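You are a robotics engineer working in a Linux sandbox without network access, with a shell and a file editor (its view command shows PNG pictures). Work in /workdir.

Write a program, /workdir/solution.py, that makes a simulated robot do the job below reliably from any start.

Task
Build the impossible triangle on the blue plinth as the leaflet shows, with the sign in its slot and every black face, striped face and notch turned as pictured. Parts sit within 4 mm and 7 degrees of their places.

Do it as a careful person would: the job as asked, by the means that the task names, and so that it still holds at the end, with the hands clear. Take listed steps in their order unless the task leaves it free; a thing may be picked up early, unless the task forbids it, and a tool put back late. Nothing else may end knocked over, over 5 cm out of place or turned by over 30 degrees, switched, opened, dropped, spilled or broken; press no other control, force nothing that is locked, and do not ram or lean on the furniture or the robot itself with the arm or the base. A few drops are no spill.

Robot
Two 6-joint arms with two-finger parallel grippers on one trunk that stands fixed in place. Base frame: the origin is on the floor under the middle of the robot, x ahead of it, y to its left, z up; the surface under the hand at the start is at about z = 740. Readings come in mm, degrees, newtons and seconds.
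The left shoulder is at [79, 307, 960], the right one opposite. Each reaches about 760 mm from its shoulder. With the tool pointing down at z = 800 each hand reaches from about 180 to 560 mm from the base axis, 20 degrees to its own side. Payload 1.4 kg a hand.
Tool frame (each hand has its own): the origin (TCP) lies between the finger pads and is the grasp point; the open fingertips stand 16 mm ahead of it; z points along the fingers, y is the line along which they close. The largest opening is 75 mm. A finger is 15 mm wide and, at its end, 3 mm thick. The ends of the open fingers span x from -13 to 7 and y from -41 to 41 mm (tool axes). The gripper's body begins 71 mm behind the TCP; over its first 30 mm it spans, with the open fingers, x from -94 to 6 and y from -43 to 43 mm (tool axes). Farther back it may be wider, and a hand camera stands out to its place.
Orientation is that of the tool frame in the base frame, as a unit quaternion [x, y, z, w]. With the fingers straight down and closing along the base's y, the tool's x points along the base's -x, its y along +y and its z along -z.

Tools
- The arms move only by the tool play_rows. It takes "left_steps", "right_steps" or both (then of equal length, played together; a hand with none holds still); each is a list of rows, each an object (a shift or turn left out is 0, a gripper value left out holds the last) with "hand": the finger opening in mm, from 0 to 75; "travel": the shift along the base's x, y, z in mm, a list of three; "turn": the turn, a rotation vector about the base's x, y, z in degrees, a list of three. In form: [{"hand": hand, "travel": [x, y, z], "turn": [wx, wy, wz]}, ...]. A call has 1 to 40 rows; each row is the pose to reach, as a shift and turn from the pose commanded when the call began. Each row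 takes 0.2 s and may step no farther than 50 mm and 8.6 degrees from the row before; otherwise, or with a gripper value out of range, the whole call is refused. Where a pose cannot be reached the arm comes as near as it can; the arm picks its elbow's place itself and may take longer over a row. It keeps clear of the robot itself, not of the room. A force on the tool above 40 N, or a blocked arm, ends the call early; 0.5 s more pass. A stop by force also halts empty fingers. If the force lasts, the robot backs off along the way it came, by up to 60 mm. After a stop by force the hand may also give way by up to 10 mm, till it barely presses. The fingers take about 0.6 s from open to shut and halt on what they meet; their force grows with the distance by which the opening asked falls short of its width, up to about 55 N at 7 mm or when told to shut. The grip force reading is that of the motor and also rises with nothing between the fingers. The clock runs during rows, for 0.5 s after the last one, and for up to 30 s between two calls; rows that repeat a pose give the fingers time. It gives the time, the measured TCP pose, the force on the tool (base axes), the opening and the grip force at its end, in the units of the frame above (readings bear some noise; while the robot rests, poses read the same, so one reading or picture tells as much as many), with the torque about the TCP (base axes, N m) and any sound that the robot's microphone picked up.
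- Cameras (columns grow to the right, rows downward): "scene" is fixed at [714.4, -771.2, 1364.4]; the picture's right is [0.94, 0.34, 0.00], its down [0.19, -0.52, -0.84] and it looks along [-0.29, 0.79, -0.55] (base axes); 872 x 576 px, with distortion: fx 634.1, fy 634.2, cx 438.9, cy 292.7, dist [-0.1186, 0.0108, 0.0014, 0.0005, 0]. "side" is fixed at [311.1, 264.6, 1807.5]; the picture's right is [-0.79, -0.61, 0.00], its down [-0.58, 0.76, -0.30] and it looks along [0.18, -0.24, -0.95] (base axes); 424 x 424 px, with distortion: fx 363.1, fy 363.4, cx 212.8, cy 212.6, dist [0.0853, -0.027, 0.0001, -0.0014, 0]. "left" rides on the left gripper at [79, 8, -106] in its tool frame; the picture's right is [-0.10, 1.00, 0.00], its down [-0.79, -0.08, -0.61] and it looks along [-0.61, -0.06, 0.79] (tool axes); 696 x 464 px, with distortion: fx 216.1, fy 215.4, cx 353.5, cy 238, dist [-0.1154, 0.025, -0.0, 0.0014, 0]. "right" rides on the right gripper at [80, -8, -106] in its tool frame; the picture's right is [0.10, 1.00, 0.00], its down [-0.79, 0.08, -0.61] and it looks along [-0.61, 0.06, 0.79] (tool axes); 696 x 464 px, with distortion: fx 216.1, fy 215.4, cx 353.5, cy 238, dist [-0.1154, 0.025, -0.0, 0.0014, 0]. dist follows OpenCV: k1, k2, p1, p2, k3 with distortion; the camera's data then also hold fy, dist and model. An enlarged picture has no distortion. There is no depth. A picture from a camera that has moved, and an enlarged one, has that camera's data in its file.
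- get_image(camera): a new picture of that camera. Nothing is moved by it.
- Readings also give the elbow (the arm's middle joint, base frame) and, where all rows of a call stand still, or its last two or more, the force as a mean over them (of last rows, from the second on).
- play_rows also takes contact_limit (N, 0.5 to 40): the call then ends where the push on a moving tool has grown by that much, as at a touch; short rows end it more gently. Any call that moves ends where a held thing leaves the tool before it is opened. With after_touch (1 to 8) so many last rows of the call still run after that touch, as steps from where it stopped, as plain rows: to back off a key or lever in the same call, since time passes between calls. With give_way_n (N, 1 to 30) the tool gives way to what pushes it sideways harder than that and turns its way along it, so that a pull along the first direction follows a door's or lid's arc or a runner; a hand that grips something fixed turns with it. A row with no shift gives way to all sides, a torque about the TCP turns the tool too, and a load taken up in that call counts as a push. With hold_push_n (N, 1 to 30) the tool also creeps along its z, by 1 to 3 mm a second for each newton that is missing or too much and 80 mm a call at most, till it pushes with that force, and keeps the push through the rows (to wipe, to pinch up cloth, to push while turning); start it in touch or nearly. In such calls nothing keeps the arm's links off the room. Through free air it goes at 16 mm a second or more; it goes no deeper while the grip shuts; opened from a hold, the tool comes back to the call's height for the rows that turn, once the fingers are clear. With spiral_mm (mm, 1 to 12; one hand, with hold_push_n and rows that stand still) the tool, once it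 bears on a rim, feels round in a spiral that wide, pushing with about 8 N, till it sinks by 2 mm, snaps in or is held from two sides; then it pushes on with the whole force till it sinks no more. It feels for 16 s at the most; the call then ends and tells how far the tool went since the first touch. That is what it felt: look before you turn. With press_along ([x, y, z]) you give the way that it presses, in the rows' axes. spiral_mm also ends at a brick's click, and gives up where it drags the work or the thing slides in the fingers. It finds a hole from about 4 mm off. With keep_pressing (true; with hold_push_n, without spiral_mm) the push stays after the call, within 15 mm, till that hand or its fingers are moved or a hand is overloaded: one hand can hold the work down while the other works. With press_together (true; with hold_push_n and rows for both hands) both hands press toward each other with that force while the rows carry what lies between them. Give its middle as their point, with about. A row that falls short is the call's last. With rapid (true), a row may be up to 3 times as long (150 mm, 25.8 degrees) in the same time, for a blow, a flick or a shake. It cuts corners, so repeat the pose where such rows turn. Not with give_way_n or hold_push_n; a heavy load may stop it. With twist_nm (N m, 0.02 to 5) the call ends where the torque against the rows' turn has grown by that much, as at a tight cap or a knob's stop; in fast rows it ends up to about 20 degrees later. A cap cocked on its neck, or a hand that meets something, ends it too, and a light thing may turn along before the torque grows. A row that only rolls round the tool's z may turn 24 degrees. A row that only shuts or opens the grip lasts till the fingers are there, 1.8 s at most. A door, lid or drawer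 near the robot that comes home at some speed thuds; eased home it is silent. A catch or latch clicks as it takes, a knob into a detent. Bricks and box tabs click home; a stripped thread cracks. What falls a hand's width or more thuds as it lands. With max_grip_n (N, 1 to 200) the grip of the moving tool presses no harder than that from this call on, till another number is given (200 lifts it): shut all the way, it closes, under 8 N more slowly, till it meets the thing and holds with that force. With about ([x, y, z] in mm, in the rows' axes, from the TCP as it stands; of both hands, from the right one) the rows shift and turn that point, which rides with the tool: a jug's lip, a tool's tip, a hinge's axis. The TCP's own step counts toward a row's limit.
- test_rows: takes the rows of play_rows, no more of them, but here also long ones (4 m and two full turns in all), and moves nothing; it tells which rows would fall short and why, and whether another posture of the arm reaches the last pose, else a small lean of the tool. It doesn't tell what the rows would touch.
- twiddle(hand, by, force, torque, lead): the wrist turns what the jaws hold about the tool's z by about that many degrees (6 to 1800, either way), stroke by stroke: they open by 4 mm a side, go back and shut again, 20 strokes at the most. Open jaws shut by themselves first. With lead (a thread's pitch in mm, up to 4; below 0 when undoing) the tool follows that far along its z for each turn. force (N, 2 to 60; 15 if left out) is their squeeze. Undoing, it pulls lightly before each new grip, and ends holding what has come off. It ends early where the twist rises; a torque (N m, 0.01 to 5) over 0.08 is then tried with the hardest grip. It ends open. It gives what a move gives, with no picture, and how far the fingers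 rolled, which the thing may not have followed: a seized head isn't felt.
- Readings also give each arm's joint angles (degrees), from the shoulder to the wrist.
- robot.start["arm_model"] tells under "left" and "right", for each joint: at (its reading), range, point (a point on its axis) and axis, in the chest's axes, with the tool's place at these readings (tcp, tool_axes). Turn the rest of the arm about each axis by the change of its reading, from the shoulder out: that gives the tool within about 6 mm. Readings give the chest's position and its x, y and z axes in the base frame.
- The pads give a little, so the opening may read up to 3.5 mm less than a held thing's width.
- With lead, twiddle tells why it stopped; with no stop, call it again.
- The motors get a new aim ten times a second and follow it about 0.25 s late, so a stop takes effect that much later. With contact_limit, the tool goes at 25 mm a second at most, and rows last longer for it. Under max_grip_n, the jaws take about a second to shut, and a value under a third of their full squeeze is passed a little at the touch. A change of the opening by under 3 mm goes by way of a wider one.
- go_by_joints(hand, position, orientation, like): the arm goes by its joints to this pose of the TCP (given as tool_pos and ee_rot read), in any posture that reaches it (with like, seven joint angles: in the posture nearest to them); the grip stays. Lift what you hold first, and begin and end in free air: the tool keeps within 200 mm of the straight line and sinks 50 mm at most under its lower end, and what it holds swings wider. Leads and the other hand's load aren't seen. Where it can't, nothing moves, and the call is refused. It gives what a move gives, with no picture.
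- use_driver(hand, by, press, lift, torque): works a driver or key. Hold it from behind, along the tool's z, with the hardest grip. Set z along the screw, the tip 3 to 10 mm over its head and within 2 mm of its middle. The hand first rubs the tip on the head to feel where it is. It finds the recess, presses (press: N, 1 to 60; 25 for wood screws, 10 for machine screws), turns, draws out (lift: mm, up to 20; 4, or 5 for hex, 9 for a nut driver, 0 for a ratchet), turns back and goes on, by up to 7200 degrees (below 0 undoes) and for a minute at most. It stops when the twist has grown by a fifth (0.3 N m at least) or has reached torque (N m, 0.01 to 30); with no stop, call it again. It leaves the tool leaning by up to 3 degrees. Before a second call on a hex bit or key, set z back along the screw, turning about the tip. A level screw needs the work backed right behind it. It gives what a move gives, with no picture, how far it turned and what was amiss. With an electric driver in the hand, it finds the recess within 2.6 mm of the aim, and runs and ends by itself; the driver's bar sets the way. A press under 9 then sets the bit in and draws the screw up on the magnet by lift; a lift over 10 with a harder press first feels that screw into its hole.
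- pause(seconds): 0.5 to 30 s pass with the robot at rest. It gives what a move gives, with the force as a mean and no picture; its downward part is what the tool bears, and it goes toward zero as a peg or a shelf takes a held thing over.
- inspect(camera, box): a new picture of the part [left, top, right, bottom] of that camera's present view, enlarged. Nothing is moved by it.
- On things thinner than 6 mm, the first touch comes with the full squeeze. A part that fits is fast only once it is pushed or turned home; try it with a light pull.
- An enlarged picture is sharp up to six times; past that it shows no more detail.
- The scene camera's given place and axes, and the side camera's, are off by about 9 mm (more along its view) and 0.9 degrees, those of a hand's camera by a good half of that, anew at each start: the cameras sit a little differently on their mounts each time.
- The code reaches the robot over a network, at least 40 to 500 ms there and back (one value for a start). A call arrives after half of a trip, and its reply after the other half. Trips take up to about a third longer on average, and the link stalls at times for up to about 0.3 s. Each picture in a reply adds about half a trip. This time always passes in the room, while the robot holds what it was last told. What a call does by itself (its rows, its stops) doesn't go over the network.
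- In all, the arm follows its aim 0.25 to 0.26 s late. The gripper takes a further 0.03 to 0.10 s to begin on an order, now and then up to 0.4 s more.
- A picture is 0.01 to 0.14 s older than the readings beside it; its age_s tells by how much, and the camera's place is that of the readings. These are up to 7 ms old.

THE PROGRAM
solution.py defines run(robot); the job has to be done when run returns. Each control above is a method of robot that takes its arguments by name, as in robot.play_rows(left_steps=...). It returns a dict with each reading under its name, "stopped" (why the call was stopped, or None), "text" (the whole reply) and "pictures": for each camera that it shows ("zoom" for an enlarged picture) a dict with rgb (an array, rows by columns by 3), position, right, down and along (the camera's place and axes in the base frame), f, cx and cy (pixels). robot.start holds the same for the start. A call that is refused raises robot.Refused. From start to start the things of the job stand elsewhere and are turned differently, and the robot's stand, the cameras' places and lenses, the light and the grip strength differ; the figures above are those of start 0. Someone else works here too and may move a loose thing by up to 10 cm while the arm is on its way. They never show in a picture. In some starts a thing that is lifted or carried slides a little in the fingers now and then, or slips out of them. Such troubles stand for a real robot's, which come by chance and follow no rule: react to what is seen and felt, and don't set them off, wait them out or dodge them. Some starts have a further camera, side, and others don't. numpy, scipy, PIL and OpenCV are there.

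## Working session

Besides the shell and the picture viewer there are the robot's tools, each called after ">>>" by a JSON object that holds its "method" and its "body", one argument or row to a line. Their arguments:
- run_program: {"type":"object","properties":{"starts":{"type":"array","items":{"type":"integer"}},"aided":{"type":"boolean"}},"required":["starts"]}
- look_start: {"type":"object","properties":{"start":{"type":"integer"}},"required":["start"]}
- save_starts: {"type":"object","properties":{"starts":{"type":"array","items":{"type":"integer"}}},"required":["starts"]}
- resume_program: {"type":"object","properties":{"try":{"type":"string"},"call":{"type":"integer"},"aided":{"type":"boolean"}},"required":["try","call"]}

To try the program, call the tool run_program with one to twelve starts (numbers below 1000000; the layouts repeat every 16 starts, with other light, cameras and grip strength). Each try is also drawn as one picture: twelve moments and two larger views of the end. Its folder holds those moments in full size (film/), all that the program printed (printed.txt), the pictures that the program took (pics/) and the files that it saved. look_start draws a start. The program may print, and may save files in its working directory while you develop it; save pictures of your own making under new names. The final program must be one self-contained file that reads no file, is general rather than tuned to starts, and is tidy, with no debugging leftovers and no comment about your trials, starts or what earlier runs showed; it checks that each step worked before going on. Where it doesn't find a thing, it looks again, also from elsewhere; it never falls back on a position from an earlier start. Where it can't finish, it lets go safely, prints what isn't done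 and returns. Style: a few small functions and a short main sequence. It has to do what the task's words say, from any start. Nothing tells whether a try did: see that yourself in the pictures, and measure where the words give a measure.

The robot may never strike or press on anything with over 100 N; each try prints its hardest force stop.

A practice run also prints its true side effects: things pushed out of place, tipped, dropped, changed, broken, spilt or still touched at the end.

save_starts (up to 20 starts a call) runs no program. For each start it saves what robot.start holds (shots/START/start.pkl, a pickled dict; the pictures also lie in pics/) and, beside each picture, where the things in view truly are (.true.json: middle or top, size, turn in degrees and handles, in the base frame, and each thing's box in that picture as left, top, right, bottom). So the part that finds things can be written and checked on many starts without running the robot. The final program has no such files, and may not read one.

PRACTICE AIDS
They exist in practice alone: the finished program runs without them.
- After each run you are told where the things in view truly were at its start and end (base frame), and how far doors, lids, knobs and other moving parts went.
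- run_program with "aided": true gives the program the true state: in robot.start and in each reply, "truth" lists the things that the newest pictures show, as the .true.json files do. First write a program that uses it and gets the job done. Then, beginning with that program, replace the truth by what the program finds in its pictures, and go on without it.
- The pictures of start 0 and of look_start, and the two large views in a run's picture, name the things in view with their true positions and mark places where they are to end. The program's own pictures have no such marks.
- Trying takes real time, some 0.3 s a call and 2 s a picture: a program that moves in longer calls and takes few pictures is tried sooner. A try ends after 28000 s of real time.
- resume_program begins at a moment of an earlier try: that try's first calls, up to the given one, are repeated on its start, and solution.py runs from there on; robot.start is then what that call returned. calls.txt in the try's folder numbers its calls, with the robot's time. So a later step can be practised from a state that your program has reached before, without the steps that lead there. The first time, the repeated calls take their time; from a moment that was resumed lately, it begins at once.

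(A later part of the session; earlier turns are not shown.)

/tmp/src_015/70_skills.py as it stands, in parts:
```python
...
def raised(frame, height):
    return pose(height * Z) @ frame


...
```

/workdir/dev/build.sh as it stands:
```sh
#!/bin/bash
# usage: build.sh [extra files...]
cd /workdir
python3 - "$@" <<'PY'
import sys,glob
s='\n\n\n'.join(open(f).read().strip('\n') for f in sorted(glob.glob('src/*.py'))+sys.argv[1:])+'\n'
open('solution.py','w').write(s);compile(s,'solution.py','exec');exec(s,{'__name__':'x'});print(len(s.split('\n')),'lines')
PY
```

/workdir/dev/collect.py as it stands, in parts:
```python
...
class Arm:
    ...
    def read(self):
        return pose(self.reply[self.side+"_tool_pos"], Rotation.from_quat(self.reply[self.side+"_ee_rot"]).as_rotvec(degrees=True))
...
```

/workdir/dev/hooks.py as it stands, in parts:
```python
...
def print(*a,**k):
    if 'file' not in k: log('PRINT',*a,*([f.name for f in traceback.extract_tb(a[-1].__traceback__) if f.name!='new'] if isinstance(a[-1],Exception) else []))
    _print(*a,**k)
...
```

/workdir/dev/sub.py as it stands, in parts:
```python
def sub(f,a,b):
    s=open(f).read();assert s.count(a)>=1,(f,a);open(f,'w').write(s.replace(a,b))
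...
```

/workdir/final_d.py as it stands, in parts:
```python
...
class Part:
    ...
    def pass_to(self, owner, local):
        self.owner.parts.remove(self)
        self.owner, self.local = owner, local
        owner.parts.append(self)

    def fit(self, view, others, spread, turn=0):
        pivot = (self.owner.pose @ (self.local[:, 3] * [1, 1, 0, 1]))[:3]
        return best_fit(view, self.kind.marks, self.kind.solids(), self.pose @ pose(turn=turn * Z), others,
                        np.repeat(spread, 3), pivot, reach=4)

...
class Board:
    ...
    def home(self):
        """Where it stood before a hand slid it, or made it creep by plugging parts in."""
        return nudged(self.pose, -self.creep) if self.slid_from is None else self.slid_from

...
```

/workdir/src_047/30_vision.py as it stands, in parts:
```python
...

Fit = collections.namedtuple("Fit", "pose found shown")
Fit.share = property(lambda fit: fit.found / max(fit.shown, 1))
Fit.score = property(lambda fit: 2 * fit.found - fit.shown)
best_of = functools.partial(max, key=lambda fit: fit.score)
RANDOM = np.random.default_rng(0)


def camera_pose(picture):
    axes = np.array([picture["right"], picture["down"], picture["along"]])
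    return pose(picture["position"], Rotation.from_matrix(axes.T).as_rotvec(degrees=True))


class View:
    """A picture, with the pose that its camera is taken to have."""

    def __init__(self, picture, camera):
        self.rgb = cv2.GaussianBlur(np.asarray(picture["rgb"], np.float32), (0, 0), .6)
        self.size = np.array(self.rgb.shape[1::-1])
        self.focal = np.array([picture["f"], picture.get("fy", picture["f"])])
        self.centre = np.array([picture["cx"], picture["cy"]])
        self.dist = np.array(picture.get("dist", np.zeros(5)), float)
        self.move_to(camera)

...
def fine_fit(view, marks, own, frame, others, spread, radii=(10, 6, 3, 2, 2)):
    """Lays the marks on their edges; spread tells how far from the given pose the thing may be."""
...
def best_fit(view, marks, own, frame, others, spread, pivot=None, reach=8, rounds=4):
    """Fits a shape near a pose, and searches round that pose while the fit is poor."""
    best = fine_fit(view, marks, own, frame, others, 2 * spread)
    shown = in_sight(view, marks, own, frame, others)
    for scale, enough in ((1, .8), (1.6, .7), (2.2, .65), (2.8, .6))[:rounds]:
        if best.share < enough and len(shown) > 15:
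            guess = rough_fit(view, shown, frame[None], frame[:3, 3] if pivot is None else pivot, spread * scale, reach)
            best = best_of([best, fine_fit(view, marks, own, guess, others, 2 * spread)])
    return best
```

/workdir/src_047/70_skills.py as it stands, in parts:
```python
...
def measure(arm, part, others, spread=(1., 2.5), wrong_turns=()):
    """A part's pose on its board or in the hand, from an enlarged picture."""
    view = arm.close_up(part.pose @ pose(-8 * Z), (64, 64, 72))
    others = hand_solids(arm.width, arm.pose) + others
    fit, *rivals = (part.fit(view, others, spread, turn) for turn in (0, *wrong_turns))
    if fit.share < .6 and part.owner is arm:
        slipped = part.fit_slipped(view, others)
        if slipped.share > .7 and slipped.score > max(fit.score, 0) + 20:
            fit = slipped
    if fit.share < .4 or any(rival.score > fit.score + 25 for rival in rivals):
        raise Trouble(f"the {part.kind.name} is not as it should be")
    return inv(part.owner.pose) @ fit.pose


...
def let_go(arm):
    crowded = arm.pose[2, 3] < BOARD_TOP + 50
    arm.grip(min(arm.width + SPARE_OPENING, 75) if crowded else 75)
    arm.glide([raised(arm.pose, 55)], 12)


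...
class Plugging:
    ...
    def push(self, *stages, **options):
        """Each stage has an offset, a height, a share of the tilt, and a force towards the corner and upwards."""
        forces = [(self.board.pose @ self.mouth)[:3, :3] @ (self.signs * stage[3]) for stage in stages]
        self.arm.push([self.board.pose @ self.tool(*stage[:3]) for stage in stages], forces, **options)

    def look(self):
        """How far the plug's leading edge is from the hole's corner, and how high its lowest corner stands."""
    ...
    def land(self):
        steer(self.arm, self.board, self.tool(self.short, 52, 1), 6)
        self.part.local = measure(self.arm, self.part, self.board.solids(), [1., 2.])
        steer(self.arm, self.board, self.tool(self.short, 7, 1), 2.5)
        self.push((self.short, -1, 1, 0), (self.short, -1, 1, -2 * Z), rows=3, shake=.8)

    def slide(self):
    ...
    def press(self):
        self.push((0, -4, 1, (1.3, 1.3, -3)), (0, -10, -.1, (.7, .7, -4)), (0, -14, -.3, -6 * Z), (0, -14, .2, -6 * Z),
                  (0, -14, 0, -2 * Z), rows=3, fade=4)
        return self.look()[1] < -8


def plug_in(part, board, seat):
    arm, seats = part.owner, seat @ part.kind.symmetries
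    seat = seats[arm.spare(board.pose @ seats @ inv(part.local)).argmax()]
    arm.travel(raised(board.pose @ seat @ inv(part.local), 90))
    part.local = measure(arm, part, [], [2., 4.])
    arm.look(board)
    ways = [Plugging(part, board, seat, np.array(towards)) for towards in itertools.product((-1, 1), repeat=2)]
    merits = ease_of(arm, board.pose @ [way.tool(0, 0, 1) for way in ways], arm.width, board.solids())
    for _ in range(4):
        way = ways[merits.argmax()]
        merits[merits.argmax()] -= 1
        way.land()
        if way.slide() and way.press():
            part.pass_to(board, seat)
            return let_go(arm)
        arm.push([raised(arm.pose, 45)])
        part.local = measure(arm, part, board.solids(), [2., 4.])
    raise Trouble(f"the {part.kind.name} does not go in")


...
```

```bash
cd /workdir && python3 - <<'E'
exec(open('dev/sub.py').read())
sub('src/30_vision.py','''Fit = collections.namedtuple("Fit", "pose found shown")
Fit.share = property(lambda fit: fit.found / max(fit.shown, 1))
Fit.score = property(lambda fit: 2 * fit.found - fit.shown)
best_of = functools.partial(max, key=lambda fit: fit.score)
RANDOM = np.random.default_rng(0)
''','''RANDOM = np.random.default_rng(0)


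class Fit:
    """A pose of a shape, with how many marks should show at it and how many of these were found."""

    def __init__(self, frame, found, shown):
        self.pose, self.found, self.shown = frame, found, shown
        self.share, self.score = found / max(shown, 1), 2 * found - shown

    def beats(self, other, margin=0):
        """A pose is not the better one just because it hides marks that weren't found."""
        return self.score > other.score + margin and self.found >= other.found + margin / 2


def best_of(fits):
    return max(fits, key=lambda fit: fit.score)
''')
sub('src/30_vision.py','''            best = best_of([best, fine_fit(view, marks, own, guess, others, 2 * spread)])
''','''            rival = fine_fit(view, marks, own, guess, others, 2 * spread)
            best = rival if rival.beats(best) else best
''')
sub('src/70_skills.py','if slipped.share > .7 and slipped.score > max(fit.score, 0) + 20:','if slipped.share > .65 and slipped.found > 35 and slipped.beats(fit, 25):')
sub('src/70_skills.py','''        return self.look()[1] < -8
''','''        return self.look()[1] < -8

    def attempt(self):
        """Whether the plug went home. If not, it is gently drawn out of the hole."""
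        self.land()
        with contextlib.suppress(Trouble):
            if self.slide() and self.press():
                return True
        self.arm.push([raised(self.arm.pose, height) for height in (20, 45)])
        return False
''')
sub('src/70_skills.py','''        way.land()
        if way.slide() and way.press():
            part.pass_to(board, seat)
            return let_go(arm)
        arm.push([raised(arm.pose, 45)])
''','''        if way.attempt():
            part.pass_to(board, seat)
            return let_go(arm)
''')
E
dev/build.sh; grep -n 'functools' src/*; cat dev/slip.py; for r in $(grep -l SLIP runs/03[3-9]*/log.txt runs/04*/log.txt); do echo $r; done | head; python3 - <<'E'
import glob,re,numpy as np
for f in sorted(glob.glob('/workdir/runs/0[34]*/log.txt')):
    L=[re.sub(' +',' ',l) for l in open(f)];g=''
    for i,l in enumerate(L):
        if 'GRASP' in l: g=l.split()[4]
        m=re.search(r' meas \[(.*)\]',l)
        if m:
            v=np.array(m[1].split(),float)
            if np.linalg.norm(v[:3])>9 and 'fit' in L[i-1] and 'fit' not in L[i-2]: print(f[14:-8],g,L[i-1].split('[')[0],m[1])
E
```

```text
1406 lines
src/10_geometry.py:4:import functools
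src/38_search.py:57:        frame = max(frame, frame @ pose(turn=180 * Y), key=functools.partial(lettering, view))
# ======== shallow grips that the program isn't told of; and once a held part that can't be measured
class SL: rng=None;blind=None;todo=None;step=None
_pick=pick
def pick(g):
    if isinstance(g.part.owner,Ground) or SL.rng.uniform()<.35: return _pick(g)
    up=SL.rng.uniform(3,7) if g.part.kind is TITLE else SL.rng.uniform(9,17) if g.part.kind is NOTCHED else SL.rng.uniform(11,21)
    _pick(g._replace(hold=raised(g.hold,up)));g.part.grasp=g;g.part.local=g.part.local@pose(up*Z);log('SLIPPED %.0f'%up)
    if SL.todo[0]>=SL.step: SL.step=99;SL.blind=g.part;log('BLIND')
_measure=measure
def measure(arm,part,*a,**k):
    if part is SL.blind: raise Trouble('blind')
    return _measure(arm,part,*a,**k)
_build=build
def build(bench,todo):
    if SL.todo is None:
        SL.rng=np.random.default_rng(int(bench.arms[0].lens['f']*100+abs(bench.arms[0].robot.start['right_tool_pos'][1])*10));SL.todo=todo;SL.step=SL.rng.choice([0,1,4,7,9,99])
    _build(bench,todo)
runs/034_start117/log.txt
runs/034_start118/log.txt
runs/034_start124/log.txt
runs/034_start125/log.txt
runs/034_start127/log.txt
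runs/034_start8004/log.txt
030_start103 plain  551 c267 p146 fit 456 58 124 0.47   2.0 -0.3 8.9 -1.6 -17.9 -3.7
031_start112 plain  552 c285 p157 fit 456 64 75 0.85   3.7 1.3 9.0 0.1 -10.6 -0.0
034_start117 socket  108 c65 p38 fit 476 82 94 0.87   5.5 -0.9 16.5 -0.7 -2.0 0.1
034_start117 plain  184 c115 p64 fit 456 57 67 0.85   9.8 -0.2 14.7 -0.5 -0.2 -0.0
034_start117 plain  232 c148 p83 fit 456 107 123 0.87  10.4 -0.3 15.3 -1.1 -0.4 -0.0
034_start117 plain  280 c184 p104 fit 456 112 124 0.90  10.1 1.0 15.8 1.1 -0.5 -1.2
034_start117 plain  327 c219 p124 fit 456 114 122 0.93   6.3 1.1 11.4 0.1 -0.3 -0.7
034_start117 plain  386 c258 p146 fit 456 59 64 0.92   6.2 1.1 14.0 0.7 -0.0 -0.3
034_start117 plain  880 c451 p260 fit 456 60 72 0.83   1.8 0.7 11.1 -0.0 -0.3 -1.3
034_start117 socket  964 c510 p291 fit 476 134 146 0.92   9.0 0.3 13.5 0.3 -0.4 -0.4
034_start117 notched  1064 c576 p328 fit 388 59 78 0.76   6.9 -1.0 13.5 -0.1 -0.3 0.1
034_start118 plain  716 c391 p219 fit 456 70 78 0.90   4.5 0.9 10.5 1.3 -0.1 -0.4
034_start118 socket  841 c472 p262 fit 476 129 146 0.88  10.4 0.5 15.7 0.6 -0.3 -0.3
034_start124 socket  344 c156 p93 fit 476 58 90 0.64   8.7 -0.3 16.8 0.8 0.8 0.9
034_start124 plain  427 c208 p120 fit 456 103 119 0.87   3.7 1.4 11.6 -0.4 -1.6 0.0
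034_start124 plain  476 c243 p140 fit 456 118 128 0.92   9.0 1.1 12.8 0.9 -0.1 -1.2
034_start124 plain  527 c278 p160 fit 456 109 123 0.89  10.7 1.2 15.6 0.8 -0.3 -0.6
034_start124 plain  577 c313 p180 fit 456 63 126 0.50   7.1 0.2 15.7 0.2 -0.6 0.1
034_start124 plain  699 c378 p216 fit 456 66 77 0.86   6.8 -0.1 10.3 -0.4 -0.2 0.5
034_start124 plain  747 c409 p234 fit 456 64 74 0.86   4.0 1.6 15.7 1.9 -0.2 -0.4
034_start124 notched  874 c489 p277 fit 388 100 118 0.85   6.2 0.1 7.3 0.0 -1.1 -0.2
034_start125 plain  319 c190 p106 fit 456 114 127 0.90   8.9 -1.6 13.0 -1.7 -0.8 1.4
034_start125 plain  851 c417 p236 fit 456 69 73 0.95   8.6 -1.2 17.5 -0.8 -0.1 0.2
034_start125 plain  924 c458 p262 fit 456 56 70 0.80   5.7 1.3 19.5 -0.0 -0.6 -0.2
034_start125 socket  998 c505 p287 fit 476 82 98 0.84  10.4 0.3 16.7 -0.2 -0.2 0.2
034_start127 socket  180 c105 p57 fit 476 72 97 0.74   4.9 -0.4 13.0 0.1 -0.5 0.3
034_start127 plain  272 c161 p86 fit 456 54 127 0.43   4.3 0.0 14.0 -0.4 -0.1 -0.1
034_start127 plain  386 c234 p128 fit 456 50 127 0.39  10.0 1.5 17.5 1.9 -0.0 -0.8
034_start127 notched  711 c427 p235 fit 388 105 114 0.92   4.8 0.6 13.4 0.3 -0.3 -0.4
034_start127 notched  757 c456 p251 fit 388 54 77 0.70   5.9 -0.0 12.3 -1.1 -1.0 -0.0
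041_start142 plain  594 c243 p123 fit 456 57 69 0.83   4.2 -0.8 11.6 0.7 -3.2 0.2
```

```bash
cd /workdir && dev/build.sh && wc -l solution.py && awk 'length>120' solution.py | head; grep -n -i -E "DBG|open\(|pickle|truth|trial|start [0-9]" solution.py | head; python3 -m pyflakes solution.py 2>&1 | head; cp solution.py final_e.py; diff final_d.py final_e.py
```

```text
1406 lines
1405 solution.py
417:        trials = view.pixels(moved(nudged(frame, np.eye(7, 6, -1) * .01), shown[:, POINT]))
418:        rates = ((trials[1:] - trials[0]) * across).sum(-1).T * 100
python3.13: No module named pyflakes
258,261d257
< Fit = collections.namedtuple("Fit", "pose found shown")
< Fit.share = property(lambda fit: fit.found / max(fit.shown, 1))
< Fit.score = property(lambda fit: 2 * fit.found - fit.shown)
< best_of = functools.partial(max, key=lambda fit: fit.score)
264a261,276
> class Fit:
>     """A pose of a shape, with how many marks should show at it and how many of these were found."""
> 
>     def __init__(self, frame, found, shown):
>         self.pose, self.found, self.shown = frame, found, shown
>         self.share, self.score = found / max(shown, 1), 2 * found - shown
> 
>     def beats(self, other, margin=0):
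>         """A pose is not the better one just because it hides marks that weren't found."""
>         return self.score > other.score + margin and self.found >= other.found + margin / 2
> 
> 
> def best_of(fits):
>     return max(fits, key=lambda fit: fit.score)
> 
> 
425c437,438
<             best = best_of([best, fine_fit(view, marks, own, guess, others, 2 * spread)])
---
>             rival = fine_fit(view, marks, own, guess, others, 2 * spread)
>             best = rival if rival.beats(best) else best
943c956
<         if slipped.share > .7 and slipped.score > max(fit.score, 0) + 20:
---
>         if slipped.share > .65 and slipped.found > 35 and slipped.beats(fit, 25):
1079a1093,1101
>     def attempt(self):
>         """Whether the plug went home. If not, it is gently drawn out of the hole."""
>         self.land()
>         with contextlib.suppress(Trouble):
>             if self.slide() and self.press():
>                 return True
>         self.arm.push([raised(self.arm.pose, height) for height in (20, 45)])
>         return False
> 
1092,1093c1114
<         way.land()
<         if way.slide() and way.press():
---
>         if way.attempt():
1096d1116
<         arm.push([raised(arm.pose, 45)])
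```

```bash
cd /workdir && sed -n 1,470p solution.py
```

```text
"""Builds the impossible triangle on the blue plinth. Lengths are in mm, angles in degrees."""
import collections
import contextlib
import functools
import itertools

import cv2
import numpy as np
from numpy.linalg import inv, norm
from scipy.optimize import linear_sum_assignment
from scipy.spatial import ConvexHull
from scipy.spatial.transform import Rotation

X, Y, Z = np.eye(3)


class Trouble(Exception):
    """A step did not work."""


# ---------------------------------------------------------------- poses and solids

def pose(position=(0, 0, 0), turn=(0, 0, 0)):
    """The 4 x 4 pose, or a stack of them, with this position and rotation vector."""
    position, turn = np.broadcast_arrays(np.asarray(position, float), np.asarray(turn, float))
    result = np.tile(np.eye(4), position.shape[:-1] + (1, 1))
    result[..., :3, :3] = Rotation.from_rotvec(np.radians(turn)).as_matrix()
    result[..., :3, 3] = position
    return result


def moved(frame, points):
    return points @ np.swapaxes(frame[..., :3, :3], -1, -2) + frame[..., None, :3, 3]


def gap(start, goal):
    """The shift and turn, in the outer axes, that lead from one pose to another."""
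    turn = Rotation.from_matrix(goal[..., :3, :3] @ np.swapaxes(start[..., :3, :3], -1, -2))
    return np.concatenate([goal[..., :3, 3] - start[..., :3, 3], turn.as_rotvec(degrees=True)], -1)


def nudged(frame, step):
    result = pose(turn=step[..., 3:]) @ frame
    result[..., :3, 3] = frame[..., :3, 3] + step[..., :3]
    return result


def raised(frame, height):
    return pose(height * Z) @ frame


def leaning(heading, lean, position=(0, 0, 0)):
    """The tool pointing down, then leaned towards a heading; the fingers close across the heading."""
    heading, lean = np.broadcast_arrays(heading, lean)
    return pose(position, heading[..., None] * Z) @ pose(turn=(180 - lean)[..., None] * Y)


def yaws(step):
    return pose(turn=np.outer(np.arange(0, 360, step), Z))


def within(step, shift, turn):
    return norm(step[:3]) < shift and norm(step[3:]) < turn


class Solid:
    """A convex body: its bounding planes, its edges with their faces' normals, and points along these."""

    def __init__(self, corners):
        hull = ConvexHull(corners)
        self.planes = np.unique(hull.equations.round(5), axis=0)
        self.corners = hull.points[hull.vertices]
        touching = np.abs(self.corners @ self.planes[:, :3].T + self.planes[:, 3]) < 0.01
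        self.edges = [(*self.corners[[i, j]], self.planes[touching[i] & touching[j], :3])
                      for i, j in itertools.combinations(range(len(self.corners)), 2)
                      if sum(touching[i] & touching[j]) > 1]
        self.points = np.vstack([np.linspace(a, b, int(norm(b - a) / 8) + 2) for a, b, _ in self.edges])

    def heights(self, points):
        return points @ self.planes[:, :3].T + self.planes[:, 3]

    def hides(self, eye, points, margin):
        near, far = self.heights(eye) - margin, self.heights(points) - margin
        crossing = near / np.where(near == far, 1e-9, near - far)
        enter = np.where(near > 0, crossing, 0).max(-1)
        leave = np.where(far > 0, crossing, 1).min(-1)
        return (enter < leave) & ~((near > 0) & (far > 0)).any(-1)


def box_corners(centre, size):
    return np.array(list(itertools.product((-.5, .5), repeat=3))) * size + centre


def clearance(frames, body, obstacles):
    """How near a body of solids comes to other solids, at each pose of a stack."""
    theirs = moved(inv(frames), np.vstack([moved(at, solid.points) for solid, at in obstacles]))
    mine = moved(frames, np.vstack([moved(at, solid.corners) for solid, at in body]))
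    return np.min([solid.heights(moved(inv(at), points)).max(-1).min(-1)
                   for solids, points in ((body, theirs), (obstacles, mine)) for solid, at in solids], 0)


# ---------------------------------------------------------------- what the kit and the hand look like
# A mark is a point on an edge that shows in pictures. Its rows are: the point, the way along the
# edge, the way across it, a normal that has to face the eye, a normal that has to face away (or
# zero), and the mix of red, green and blue that rises across it. The way across is as long as the
# free room to the next such edge.

POINT, ALONG, ACROSS, FRONT, BACK, TINT = range(6)
LIGHTER = np.array([.3, .4, .3])
LESS_BLUE = np.array([.9, 0, -.6])
LESS_BROWN = np.array([-.7, 0, 1.])
LESS_YELLOW = np.array([-.5, -.4, .9])

BOARD_HEIGHT = 24
BOARD_SIDE = 22
HOLE_DEPTH = 14
PLAY = .8
CUBE = np.array([32., 32, 32])
PEG = np.array([12., 12, 26])
SIGN = np.array([50., 6, 36])
PRINT_BORDER = .8
HEADINGS, LEANS, SHORT_BY = (grid.ravel() for grid in np.mgrid[0:360:90, -180:180:5, 0:8:7])


def edge(start, end, across, front, tint, back=(0, 0, 0), spacing=4., room=50.):
    start, end = np.asarray(start, float), np.asarray(end, float)
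    length = norm(end - start)
    count = max(1, round(length / spacing))
    return np.array([[start + (end - start) * (i + 1) / (count + 1), (end - start) / length,
                      across / norm(across) * room, front, back, tint] for i in range(count)])


def outline(centre, size, normal, tint, rim=0, spacing=4.):
    """Marks round a rectangle; rim is 1 for its edges against the background, -1 for the others."""
    u, v = (axis * size / 2 for axis in (X, Y, Z) if axis @ normal == 0)
    return np.vstack([edge(centre + a - b, centre + a + b, a, normal, tint, rim * a / norm(a), spacing)
                      for a, b in ((u, v), (-u, v), (v, u), (-v, u))])


def silhouette(centre, size, tint, spacing=4.):
    return np.vstack([outline(centre + n * size / 2, size, n, tint, 1, spacing) for n in (X, Y, Z, -X, -Y, -Z)])


def cube_marks():
    stripes = [edge((x + side * .85, 16 * face, -18), (x + side * .85, 16 * face, 18), side * X, face * Y,
                    LIGHTER, spacing=12, room=3.7)
               for x in 3.72 * np.arange(-3.5, 4) for side in (-1, 1) for face in (-1, 1)]
    peg = silhouette(-29 * Z, PEG, LESS_BLUE, 3)
    return np.vstack(stripes + [silhouette(0 * Z, CUBE, LIGHTER), peg[peg[:, POINT, 2] < -17], TOP_FACE, UNDERSIDE])


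def notched_marks():
    marks = cube_marks()
    uncut = marks[:, POINT, 2] < marks[:, POINT, 0] + 11
    rim = np.array([(4, 15, 16), (4, -4, 16), (-8, -4, 16), (4, -16, 16)])
    return np.vstack([marks[uncut]] + [edge(a, b, np.cross(b - a, Z), Z, -Z, spacing=2) for a, b in zip(rim, rim[1:])])


def sign_marks():
    """Its outline, and the groove and the top edge on its ends, which tell its pose when it is seen end on."""
    contour = [edge(a, b, front + back, front, LESS_YELLOW, back, np.sqrt(norm(b - a)) / 2.2)
               for a, b, normals in Solid(CHAMFERED_PLATE).edges for front, back in (normals, normals[::-1])]
    return np.vstack(contour + [edge((25 * end, -3, z), (25 * end, 3, z), way * Z, end * X, LIGHTER, spacing=1, room=9)
                                for end in (-1, 1) for z, way in ((-4, -1), (17.6, 1))])


class Kind:
    """A kind of loose part. Its plug ends `foot` under its origin. Its holds are poses of the hand that aim
    at the point `grip` over its origin, from `depth` away."""

    def __init__(self, name, pieces, marks, turns=(0, 180), grip=4, depth=0, body=CUBE, plug=PEG, foot=42):
        self.name, self.marks, self.body, self.plug, self.foot = name, marks, body, plug, foot
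        self.holds = leaning(HEADINGS, LEANS, grip * Z) @ pose(np.outer(depth + SHORT_BY, -Z))
        self.pieces = [Solid(corners) for corners in pieces]
        self.corners = np.vstack(pieces)
        self.symmetries, self.yaws = pose(turn=np.outer(turns, Z)), range(0, 360 // len(turns), 90)

    def solids(self, frame=np.eye(4)):
        return [(solid, frame) for solid in self.pieces]

    def lying(self, frame, height=0):
        """That pose, let down till the part's lowest point is at this height."""
        return raised(frame, height - moved(frame, self.corners)[:, 2].min())

    def width(self, heading):
        return self.body[0 if heading % 180 else 1]

    def seated(self, x, y, z=0, yaw=0):
        """Its pose in the hole whose mouth is at x, y, z."""
        return pose((x, y, z + self.foot - HOLE_DEPTH), yaw * Z)


TOP_FACE, UNDERSIDE = (outline(16 * normal, CUBE - 2 * PRINT_BORDER, normal, -LIGHTER) for normal in (Z, -Z))
BLOCK, STEM = box_corners(0, CUBE), box_corners(-29 * Z, PEG)
CUT_BLOCK = [c for c in BLOCK if c[2] < c[0] + 12] + [(x, y, x + 12) for x in (-16, 4) for y in (-16, 16)]
CHAMFERED_PLATE = [*box_corners(.6 * Z, SIGN - 1.2 * Z), *box_corners(0, SIGN - (2.4, 2.4, 0))]
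SOME_CUBE = Kind("cube", [BLOCK, STEM], TOP_FACE)
PLAIN = Kind("plain cube", [BLOCK, STEM], cube_marks())
SOCKET = Kind("socket cube", [BLOCK, STEM], np.vstack([cube_marks(), outline(16 * Z, PEG + PLAY, Z, Z, spacing=2.5)]))
NOTCHED = Kind("notched cube", [CUT_BLOCK + [(-8, -4, 16), (-16, 4, 8)], STEM], notched_marks(),
               turns=(0,), grip=0)
TITLE = Kind("sign", [CHAMFERED_PLATE], sign_marks(), grip=8, depth=12, body=SIGN, plug=SIGN, foot=18)

FACES = pose(turn=[90 * X, -90 * X, 90 * Y, -90 * Y, 180 * X, 0 * X])

Step = collections.namedtuple("Step", "kind seat")
STEPS = [Step(kind, kind.seated(*place)) for kind, *place in (
    (TITLE, 48, 66), (SOCKET, 66, -66), (PLAIN, -66, -66), (PLAIN, -66, 66), (PLAIN, -66, 22), (PLAIN, -66, -22),
    (PLAIN, -22, -66), (PLAIN, 22, -66), (SOCKET, 66, -66, 44), (NOTCHED, 66, -66, 88))]


class Pattern:
    """A kind of board; its origin is the middle of its top."""

    def __init__(self, name, size, tint, play, holes, slots=()):
        self.name, self.tint, self.holes = name, tint, holes
        self.size = np.array([*size, BOARD_SIDE])
        middle = -BOARD_SIDE / 2 * Z
        self.slab = Solid(box_corners(middle, self.size))
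        mouths = [outline(np.array([x, y, 0]), plug + play, Z, LIGHTER, spacing=3.5)
                  for plug, places in ((PEG, holes), (SIGN, slots)) for x, y in places]
        self.marks = np.vstack(mouths + [silhouette(middle, self.size, tint, 6),
                                         outline(0 * Z, self.size, Z, -LIGHTER, -1, 9)])


PLINTH = Pattern("plinth", (184, 184), LESS_BLUE, PLAY,
                 [(-66, y) for y in (-66, -22, 22, 66)] + [(x, -66) for x in (-22, 22, 66)], [(48, 66)])
HOLDER = Pattern("holder", (124, 190), LESS_BROWN, 2, [(x, y) for y in (-68, 2) for x in (-35, 35)])
TABLE_TOP = Pattern("fallen part", (400, 400), LIGHTER, 0, [])
HOLDER_SEATS = [[(PLAIN, 35, 69), (TITLE, 0, 69)]] + [[(kind, x, y) for kind in (PLAIN, SOCKET, NOTCHED)]
                                                      for x, y in HOLDER.holes]

# A finger, level by level from its tip: z, least x, and y of its inside and outside from the pad.
FINGER = np.array([(16, -5, 0, 3), (-13, -29, .5, 7.5), (-34, -50, 1, 16), (-54, -96, 2, 26), (-68, -96, 2, 26)])
FINGER_BACK = 7.5
FINGERS = {side: [Solid([(x, side * y, z) for z, least, *ys in levels for x in (least, FINGER_BACK) for y in ys])
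                  for levels in zip(FINGER, FINGER[1:])] for side in (-1, 1)}
FINGER_OUTLINE = np.array([(-36.6, .9, -23.6), (-5.9, -.4, 12.8), (5.4, .2, 15.6),
                           (6.9, 2.3, 14.3), (7.5, 6.8, -13.6), (8.5, 16.5, -39)])
PALM = [Solid(box_corners((-45, 0, -79), (102, 88, 26))), Solid(box_corners((-54, 0, -135), (76, 58, 90)))]
CAMERA_BODY = Solid(moved(pose((86, 0, -116), -37.5 * Y), box_corners(0, (24, 40, 20))))


def hand_solids(opening, frame=np.eye(4)):
    """The hand's solids, without its camera, each with its pose."""
    fingers = [(solid, frame @ pose(side * opening / 2 * Y)) for side in FINGERS for solid in FINGERS[side]]
    return fingers + [(solid, frame) for solid in PALM]


def finger_marks(opening):
    lines = {side: (FINGER_OUTLINE + opening / 2 * Y) * (1, side, 1) for side in (-1, 1)}
    return np.vstack([edge(a, b, across, X - Z, LIGHTER, spacing=2) for side, line in lines.items()
                      for a, b, across in zip(line, line[1:], (-side * Y, -side * Y, Z, side * Y, side * Y))])


# ---------------------------------------------------------------- fitting shapes to pictures

RANDOM = np.random.default_rng(0)


class Fit:
    """A pose of a shape, with how many marks should show at it and how many of these were found."""

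    def __init__(self, frame, found, shown):
        self.pose, self.found, self.shown = frame, found, shown
        self.share, self.score = found / max(shown, 1), 2 * found - shown

    def beats(self, other, margin=0):
        """A pose is not the better one just because it hides marks that weren't found."""
        return self.score > other.score + margin and self.found >= other.found + margin / 2


def best_of(fits):
    return max(fits, key=lambda fit: fit.score)


def camera_pose(picture):
    axes = np.array([picture["right"], picture["down"], picture["along"]])
    return pose(picture["position"], Rotation.from_matrix(axes.T).as_rotvec(degrees=True))


class View:
    """A picture, with the pose that its camera is taken to have."""

    def __init__(self, picture, camera):
        self.rgb = cv2.GaussianBlur(np.asarray(picture["rgb"], np.float32), (0, 0), .6)
        self.size = np.array(self.rgb.shape[1::-1])
        self.focal = np.array([picture["f"], picture.get("fy", picture["f"])])
        self.centre = np.array([picture["cx"], picture["cy"]])
        self.dist = np.array(picture.get("dist", np.zeros(5)), float)
        self.move_to(camera)

    def move_to(self, camera):
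        self.eye, self.axes = camera[:3, 3], camera[:3, :3].T

    def pixels(self, points):
        local = (points - self.eye) @ self.axes.T
        flat = np.clip(local[..., :2] / np.maximum(local[..., 2:], 1), -9, 9)
        square = (flat ** 2).sum(-1, keepdims=True)
        return flat * (1 + self.dist[0] * square + self.dist[1] * square ** 2) * self.focal + self.centre

    def contains(self, pixels):
        return ((pixels > 3) & (pixels < self.size - 4)).all(-1)

    def colours(self, pixels):
        table = pixels.reshape(len(pixels), -1, 2).astype(np.float32)
        found = cv2.remap(self.rgb, table, None, cv2.INTER_CUBIC, borderMode=cv2.BORDER_REPLICATE)
        return found.reshape(pixels.shape[:-1] + (3,))


class Camera:
    """A fixed camera."""

    def __init__(self, robot, name):
        self.robot, self.name, self.lens = robot, name, robot.start["pictures"][name]

    def call(self, control, **arguments):
        try:
            return getattr(self.robot, control)(**arguments)
        except self.robot.Refused as refusal:
            raise Trouble(refusal) from refusal

    def place(self, picture=None):
        return camera_pose(picture or self.lens)

    def view(self, box=None):
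        if box is None:
            picture = self.call("get_image", camera=self.name)["pictures"][self.name]
        else:
            height, width = np.shape(self.lens["rgb"])[:2]
            box = np.clip(box, [0, 0, 30, 30], [width - 30, height - 30, width, height]).round().astype(int).tolist()
            picture = self.call("inspect", camera=self.name, box=box)["pictures"]["zoom"]
        return View(picture, self.place(picture))

    def close_up(self, frame, size):
        """An enlarged view of a box of this size round a pose."""
        pixels = View(self.lens, self.place()).pixels(moved(frame, box_corners(0, size)))
        return self.view([*pixels.min(0), *pixels.max(0)])


def placed(marks, frame):
    result = marks.copy()
    result[:, :TINT] = marks[:, :TINT] @ frame[:3, :3].T
    result[:, POINT] += frame[:3, 3]
    return result


def hidden(eye, points, solids, margin):
    result = np.zeros(len(points), bool)
    for solid, frame in solids:
        result |= solid.hides(moved(inv(frame), eye), moved(inv(frame), points), margin)
    return result


def in_sight(view, marks, own, frame, others):
    """The marks that the camera sees of a thing at this pose, past its own and other solids."""
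    eye = moved(inv(frame), view.eye[None])[0]
    rays = eye - marks[:, POINT]
    rays /= norm(rays, axis=1, keepdims=True)
    front, back = (rays * marks[:, FRONT]).sum(1), (rays * marks[:, BACK]).sum(1)
    marks = marks[(front > np.where(back, .01, .1)) & (back < .01)]
    points = moved(frame, marks[:, POINT])
    return marks[view.contains(view.pixels(points)) & ~hidden(eye, marks[:, POINT], own, -.2)
                 & ~hidden(view.eye, points, others, .7)]


def edge_axes(view, marks):
    """Each placed mark's pixel, its ways along and across the edge there, and its room in pixels."""
    pixels = view.pixels(marks[:, POINT])
    along = view.pixels(marks[:, POINT] + marks[:, ALONG]) - pixels
    along /= norm(along, axis=1, keepdims=True) + 1e-9
    across = along[:, ::-1] * (1, -1)
    room = ((view.pixels(marks[:, POINT] + marks[:, ACROSS] / 100) - pixels) * across).sum(1) * 100
    return pixels, along, across * np.sign(room)[:, None], np.abs(room)


def edge_offsets(view, marks, radius):
    """How far across each placed mark its edge lies in the picture, how clear it is, and which way."""
    pixels, along, across, room = edge_axes(view, marks)
    steps = np.arange(-radius - 1.5, radius + 1.6, .5)
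    lines = pixels[:, None] + steps[:, None] * across[:, None]
    colours = np.mean([view.colours(lines + k * along[:, None]) for k in (-1.5, 0, 1.5)], 0)
    level = (colours * marks[:, None, TINT]).sum(-1)
    rise = level[:, 4:] - level[:, :-4]
    before, peak, after = rise[:, :-2], rise[:, 1:-1], rise[:, 2:]
    clarity = np.clip(peak / (colours[:, 3:-3].mean(-1) + 25) * 8 - .4, 0, 1) * (peak >= before) * (peak > after)
    clarity *= (peak > .3 * peak.max(1, keepdims=True)) * (room > 2 * radius)[:, None]
    best = np.arange(len(marks)), (clarity * (1.5 - np.abs(steps[3:-3]) / radius)).argmax(1)
    fine = (after - before)[best] / np.maximum((2 * peak - before - after)[best], 1e-6) / 4
    return steps[3:-3][best[1]] + np.clip(fine, -.25, .25), clarity[best], across


def rough_fit(view, marks, frames, pivot, spread, reach):
    """Breeds poses from the given ones, till the colours differ most across the marks."""
    marks = marks[norm(marks[:, ACROSS], axis=1) > 10]
    marks = marks[RANDOM.permutation(len(marks))[:130]]
    for scale in .68 ** np.arange(7):
        frames = frames[RANDOM.integers(len(frames), size=max(len(frames), 260))]
        steps = RANDOM.normal(size=(len(frames), 6)) * spread * scale
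        frames = pose(pivot + steps[:, :3], steps[:, 3:]) @ pose(-pivot) @ frames
        way = marks[:, ACROSS] / 50 * reach * scale * RANDOM.uniform(.5, 1.5, (len(marks), 1))
        inner, outer = (view.colours(view.pixels(moved(frames, marks[:, POINT] + k * way))) for k in (-1, 1))
        rise = ((outer - inner) * marks[:, TINT]).sum(-1) / ((outer + inner).mean(-1) + 50)
        frames = frames[np.argsort(-np.clip(rise * 6, -.3, 1).sum(1))[:16]]
    return frames[0]


def fine_fit(view, marks, own, frame, others, spread, radii=(10, 6, 3, 2, 2)):
    """Lays the marks on their edges; spread tells how far from the given pose the thing may be."""
    expected = frame
    for index, radius in enumerate(radii):
        if index in (0, len(radii) - 2):
            shown = in_sight(view, marks, own, frame, others)
        if len(shown) < 8:
            return Fit(expected, 0, len(shown))
        offsets, clarity, across = edge_offsets(view, placed(shown, frame), radius)
        trials = view.pixels(moved(nudged(frame, np.eye(7, 6, -1) * .01), shown[:, POINT]))
        rates = ((trials[1:] - trials[0]) * across).sum(-1).T * 100
        left = offsets
        for scale in radius * np.array([.7, .5, .3, .2]):
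            weight = clarity / (1 + (left / scale) ** 2) ** 2 / (radius / 2) ** 2
            step = np.linalg.solve(rates.T * weight @ rates + np.diag(spread ** -2.),
                                   rates.T @ (weight * offsets) + gap(frame, expected) / spread ** 2)
            left = offsets - rates @ step
        frame = nudged(frame, step)
    usable = edge_axes(view, placed(shown, frame))[3] > 2 * radii[-1]
    return Fit(frame, int(((clarity > .2) & (np.abs(left) < 1.2)).sum()), int(usable.sum()))


def best_fit(view, marks, own, frame, others, spread, pivot=None, reach=8, rounds=4):
    """Fits a shape near a pose, and searches round that pose while the fit is poor."""
    best = fine_fit(view, marks, own, frame, others, 2 * spread)
    shown = in_sight(view, marks, own, frame, others)
    for scale, enough in ((1, .8), (1.6, .7), (2.2, .65), (2.8, .6))[:rounds]:
        if best.share < enough and len(shown) > 15:
            guess = rough_fit(view, shown, frame[None], frame[:3, 3] if pivot is None else pivot, spread * scale, reach)
            rival = fine_fit(view, marks, own, guess, others, 2 * spread)
            best = rival if rival.beats(best) else best
    return best


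# ---------------------------------------------------------------- the things on the table

TABLE = 740
BOARD_TOP = TABLE + BOARD_HEIGHT
PLANAR = [0, 1, 5]
SLIPS = np.mgrid[-12:17:4, :1, -8:29:4, :1, -24:25:12, :1].reshape(6, -1).T
TRUNK = Solid(box_corners((130, 0, TABLE + 150), (80, 700, 300)))


def levelled(frame, over_board, height=BOARD_TOP):
    """The pose of a board that lies flat on the table, from that of something with a known pose over it."""
    turn = frame @ inv(over_board)
    level = pose(turn=np.degrees(np.arctan2(turn[1, 0] - turn[0, 1], turn[0, 0] + turn[1, 1])) * Z)
    return pose((*(frame - level @ over_board)[:2, 3], height)) @ level


class Part:
    """A loose part, with its pose on the board or in the hand that has it."""

    def __init__(self, kind, owner, local):
        self.kind, self.owner, self.local = kind, owner, local
        self.origin, self.grasp = (owner, local), None
        owner.parts.append(self)

    @property
    def pose(self):
        return self.owner.pose @ self.local

    def solids(self, frame=None):
```

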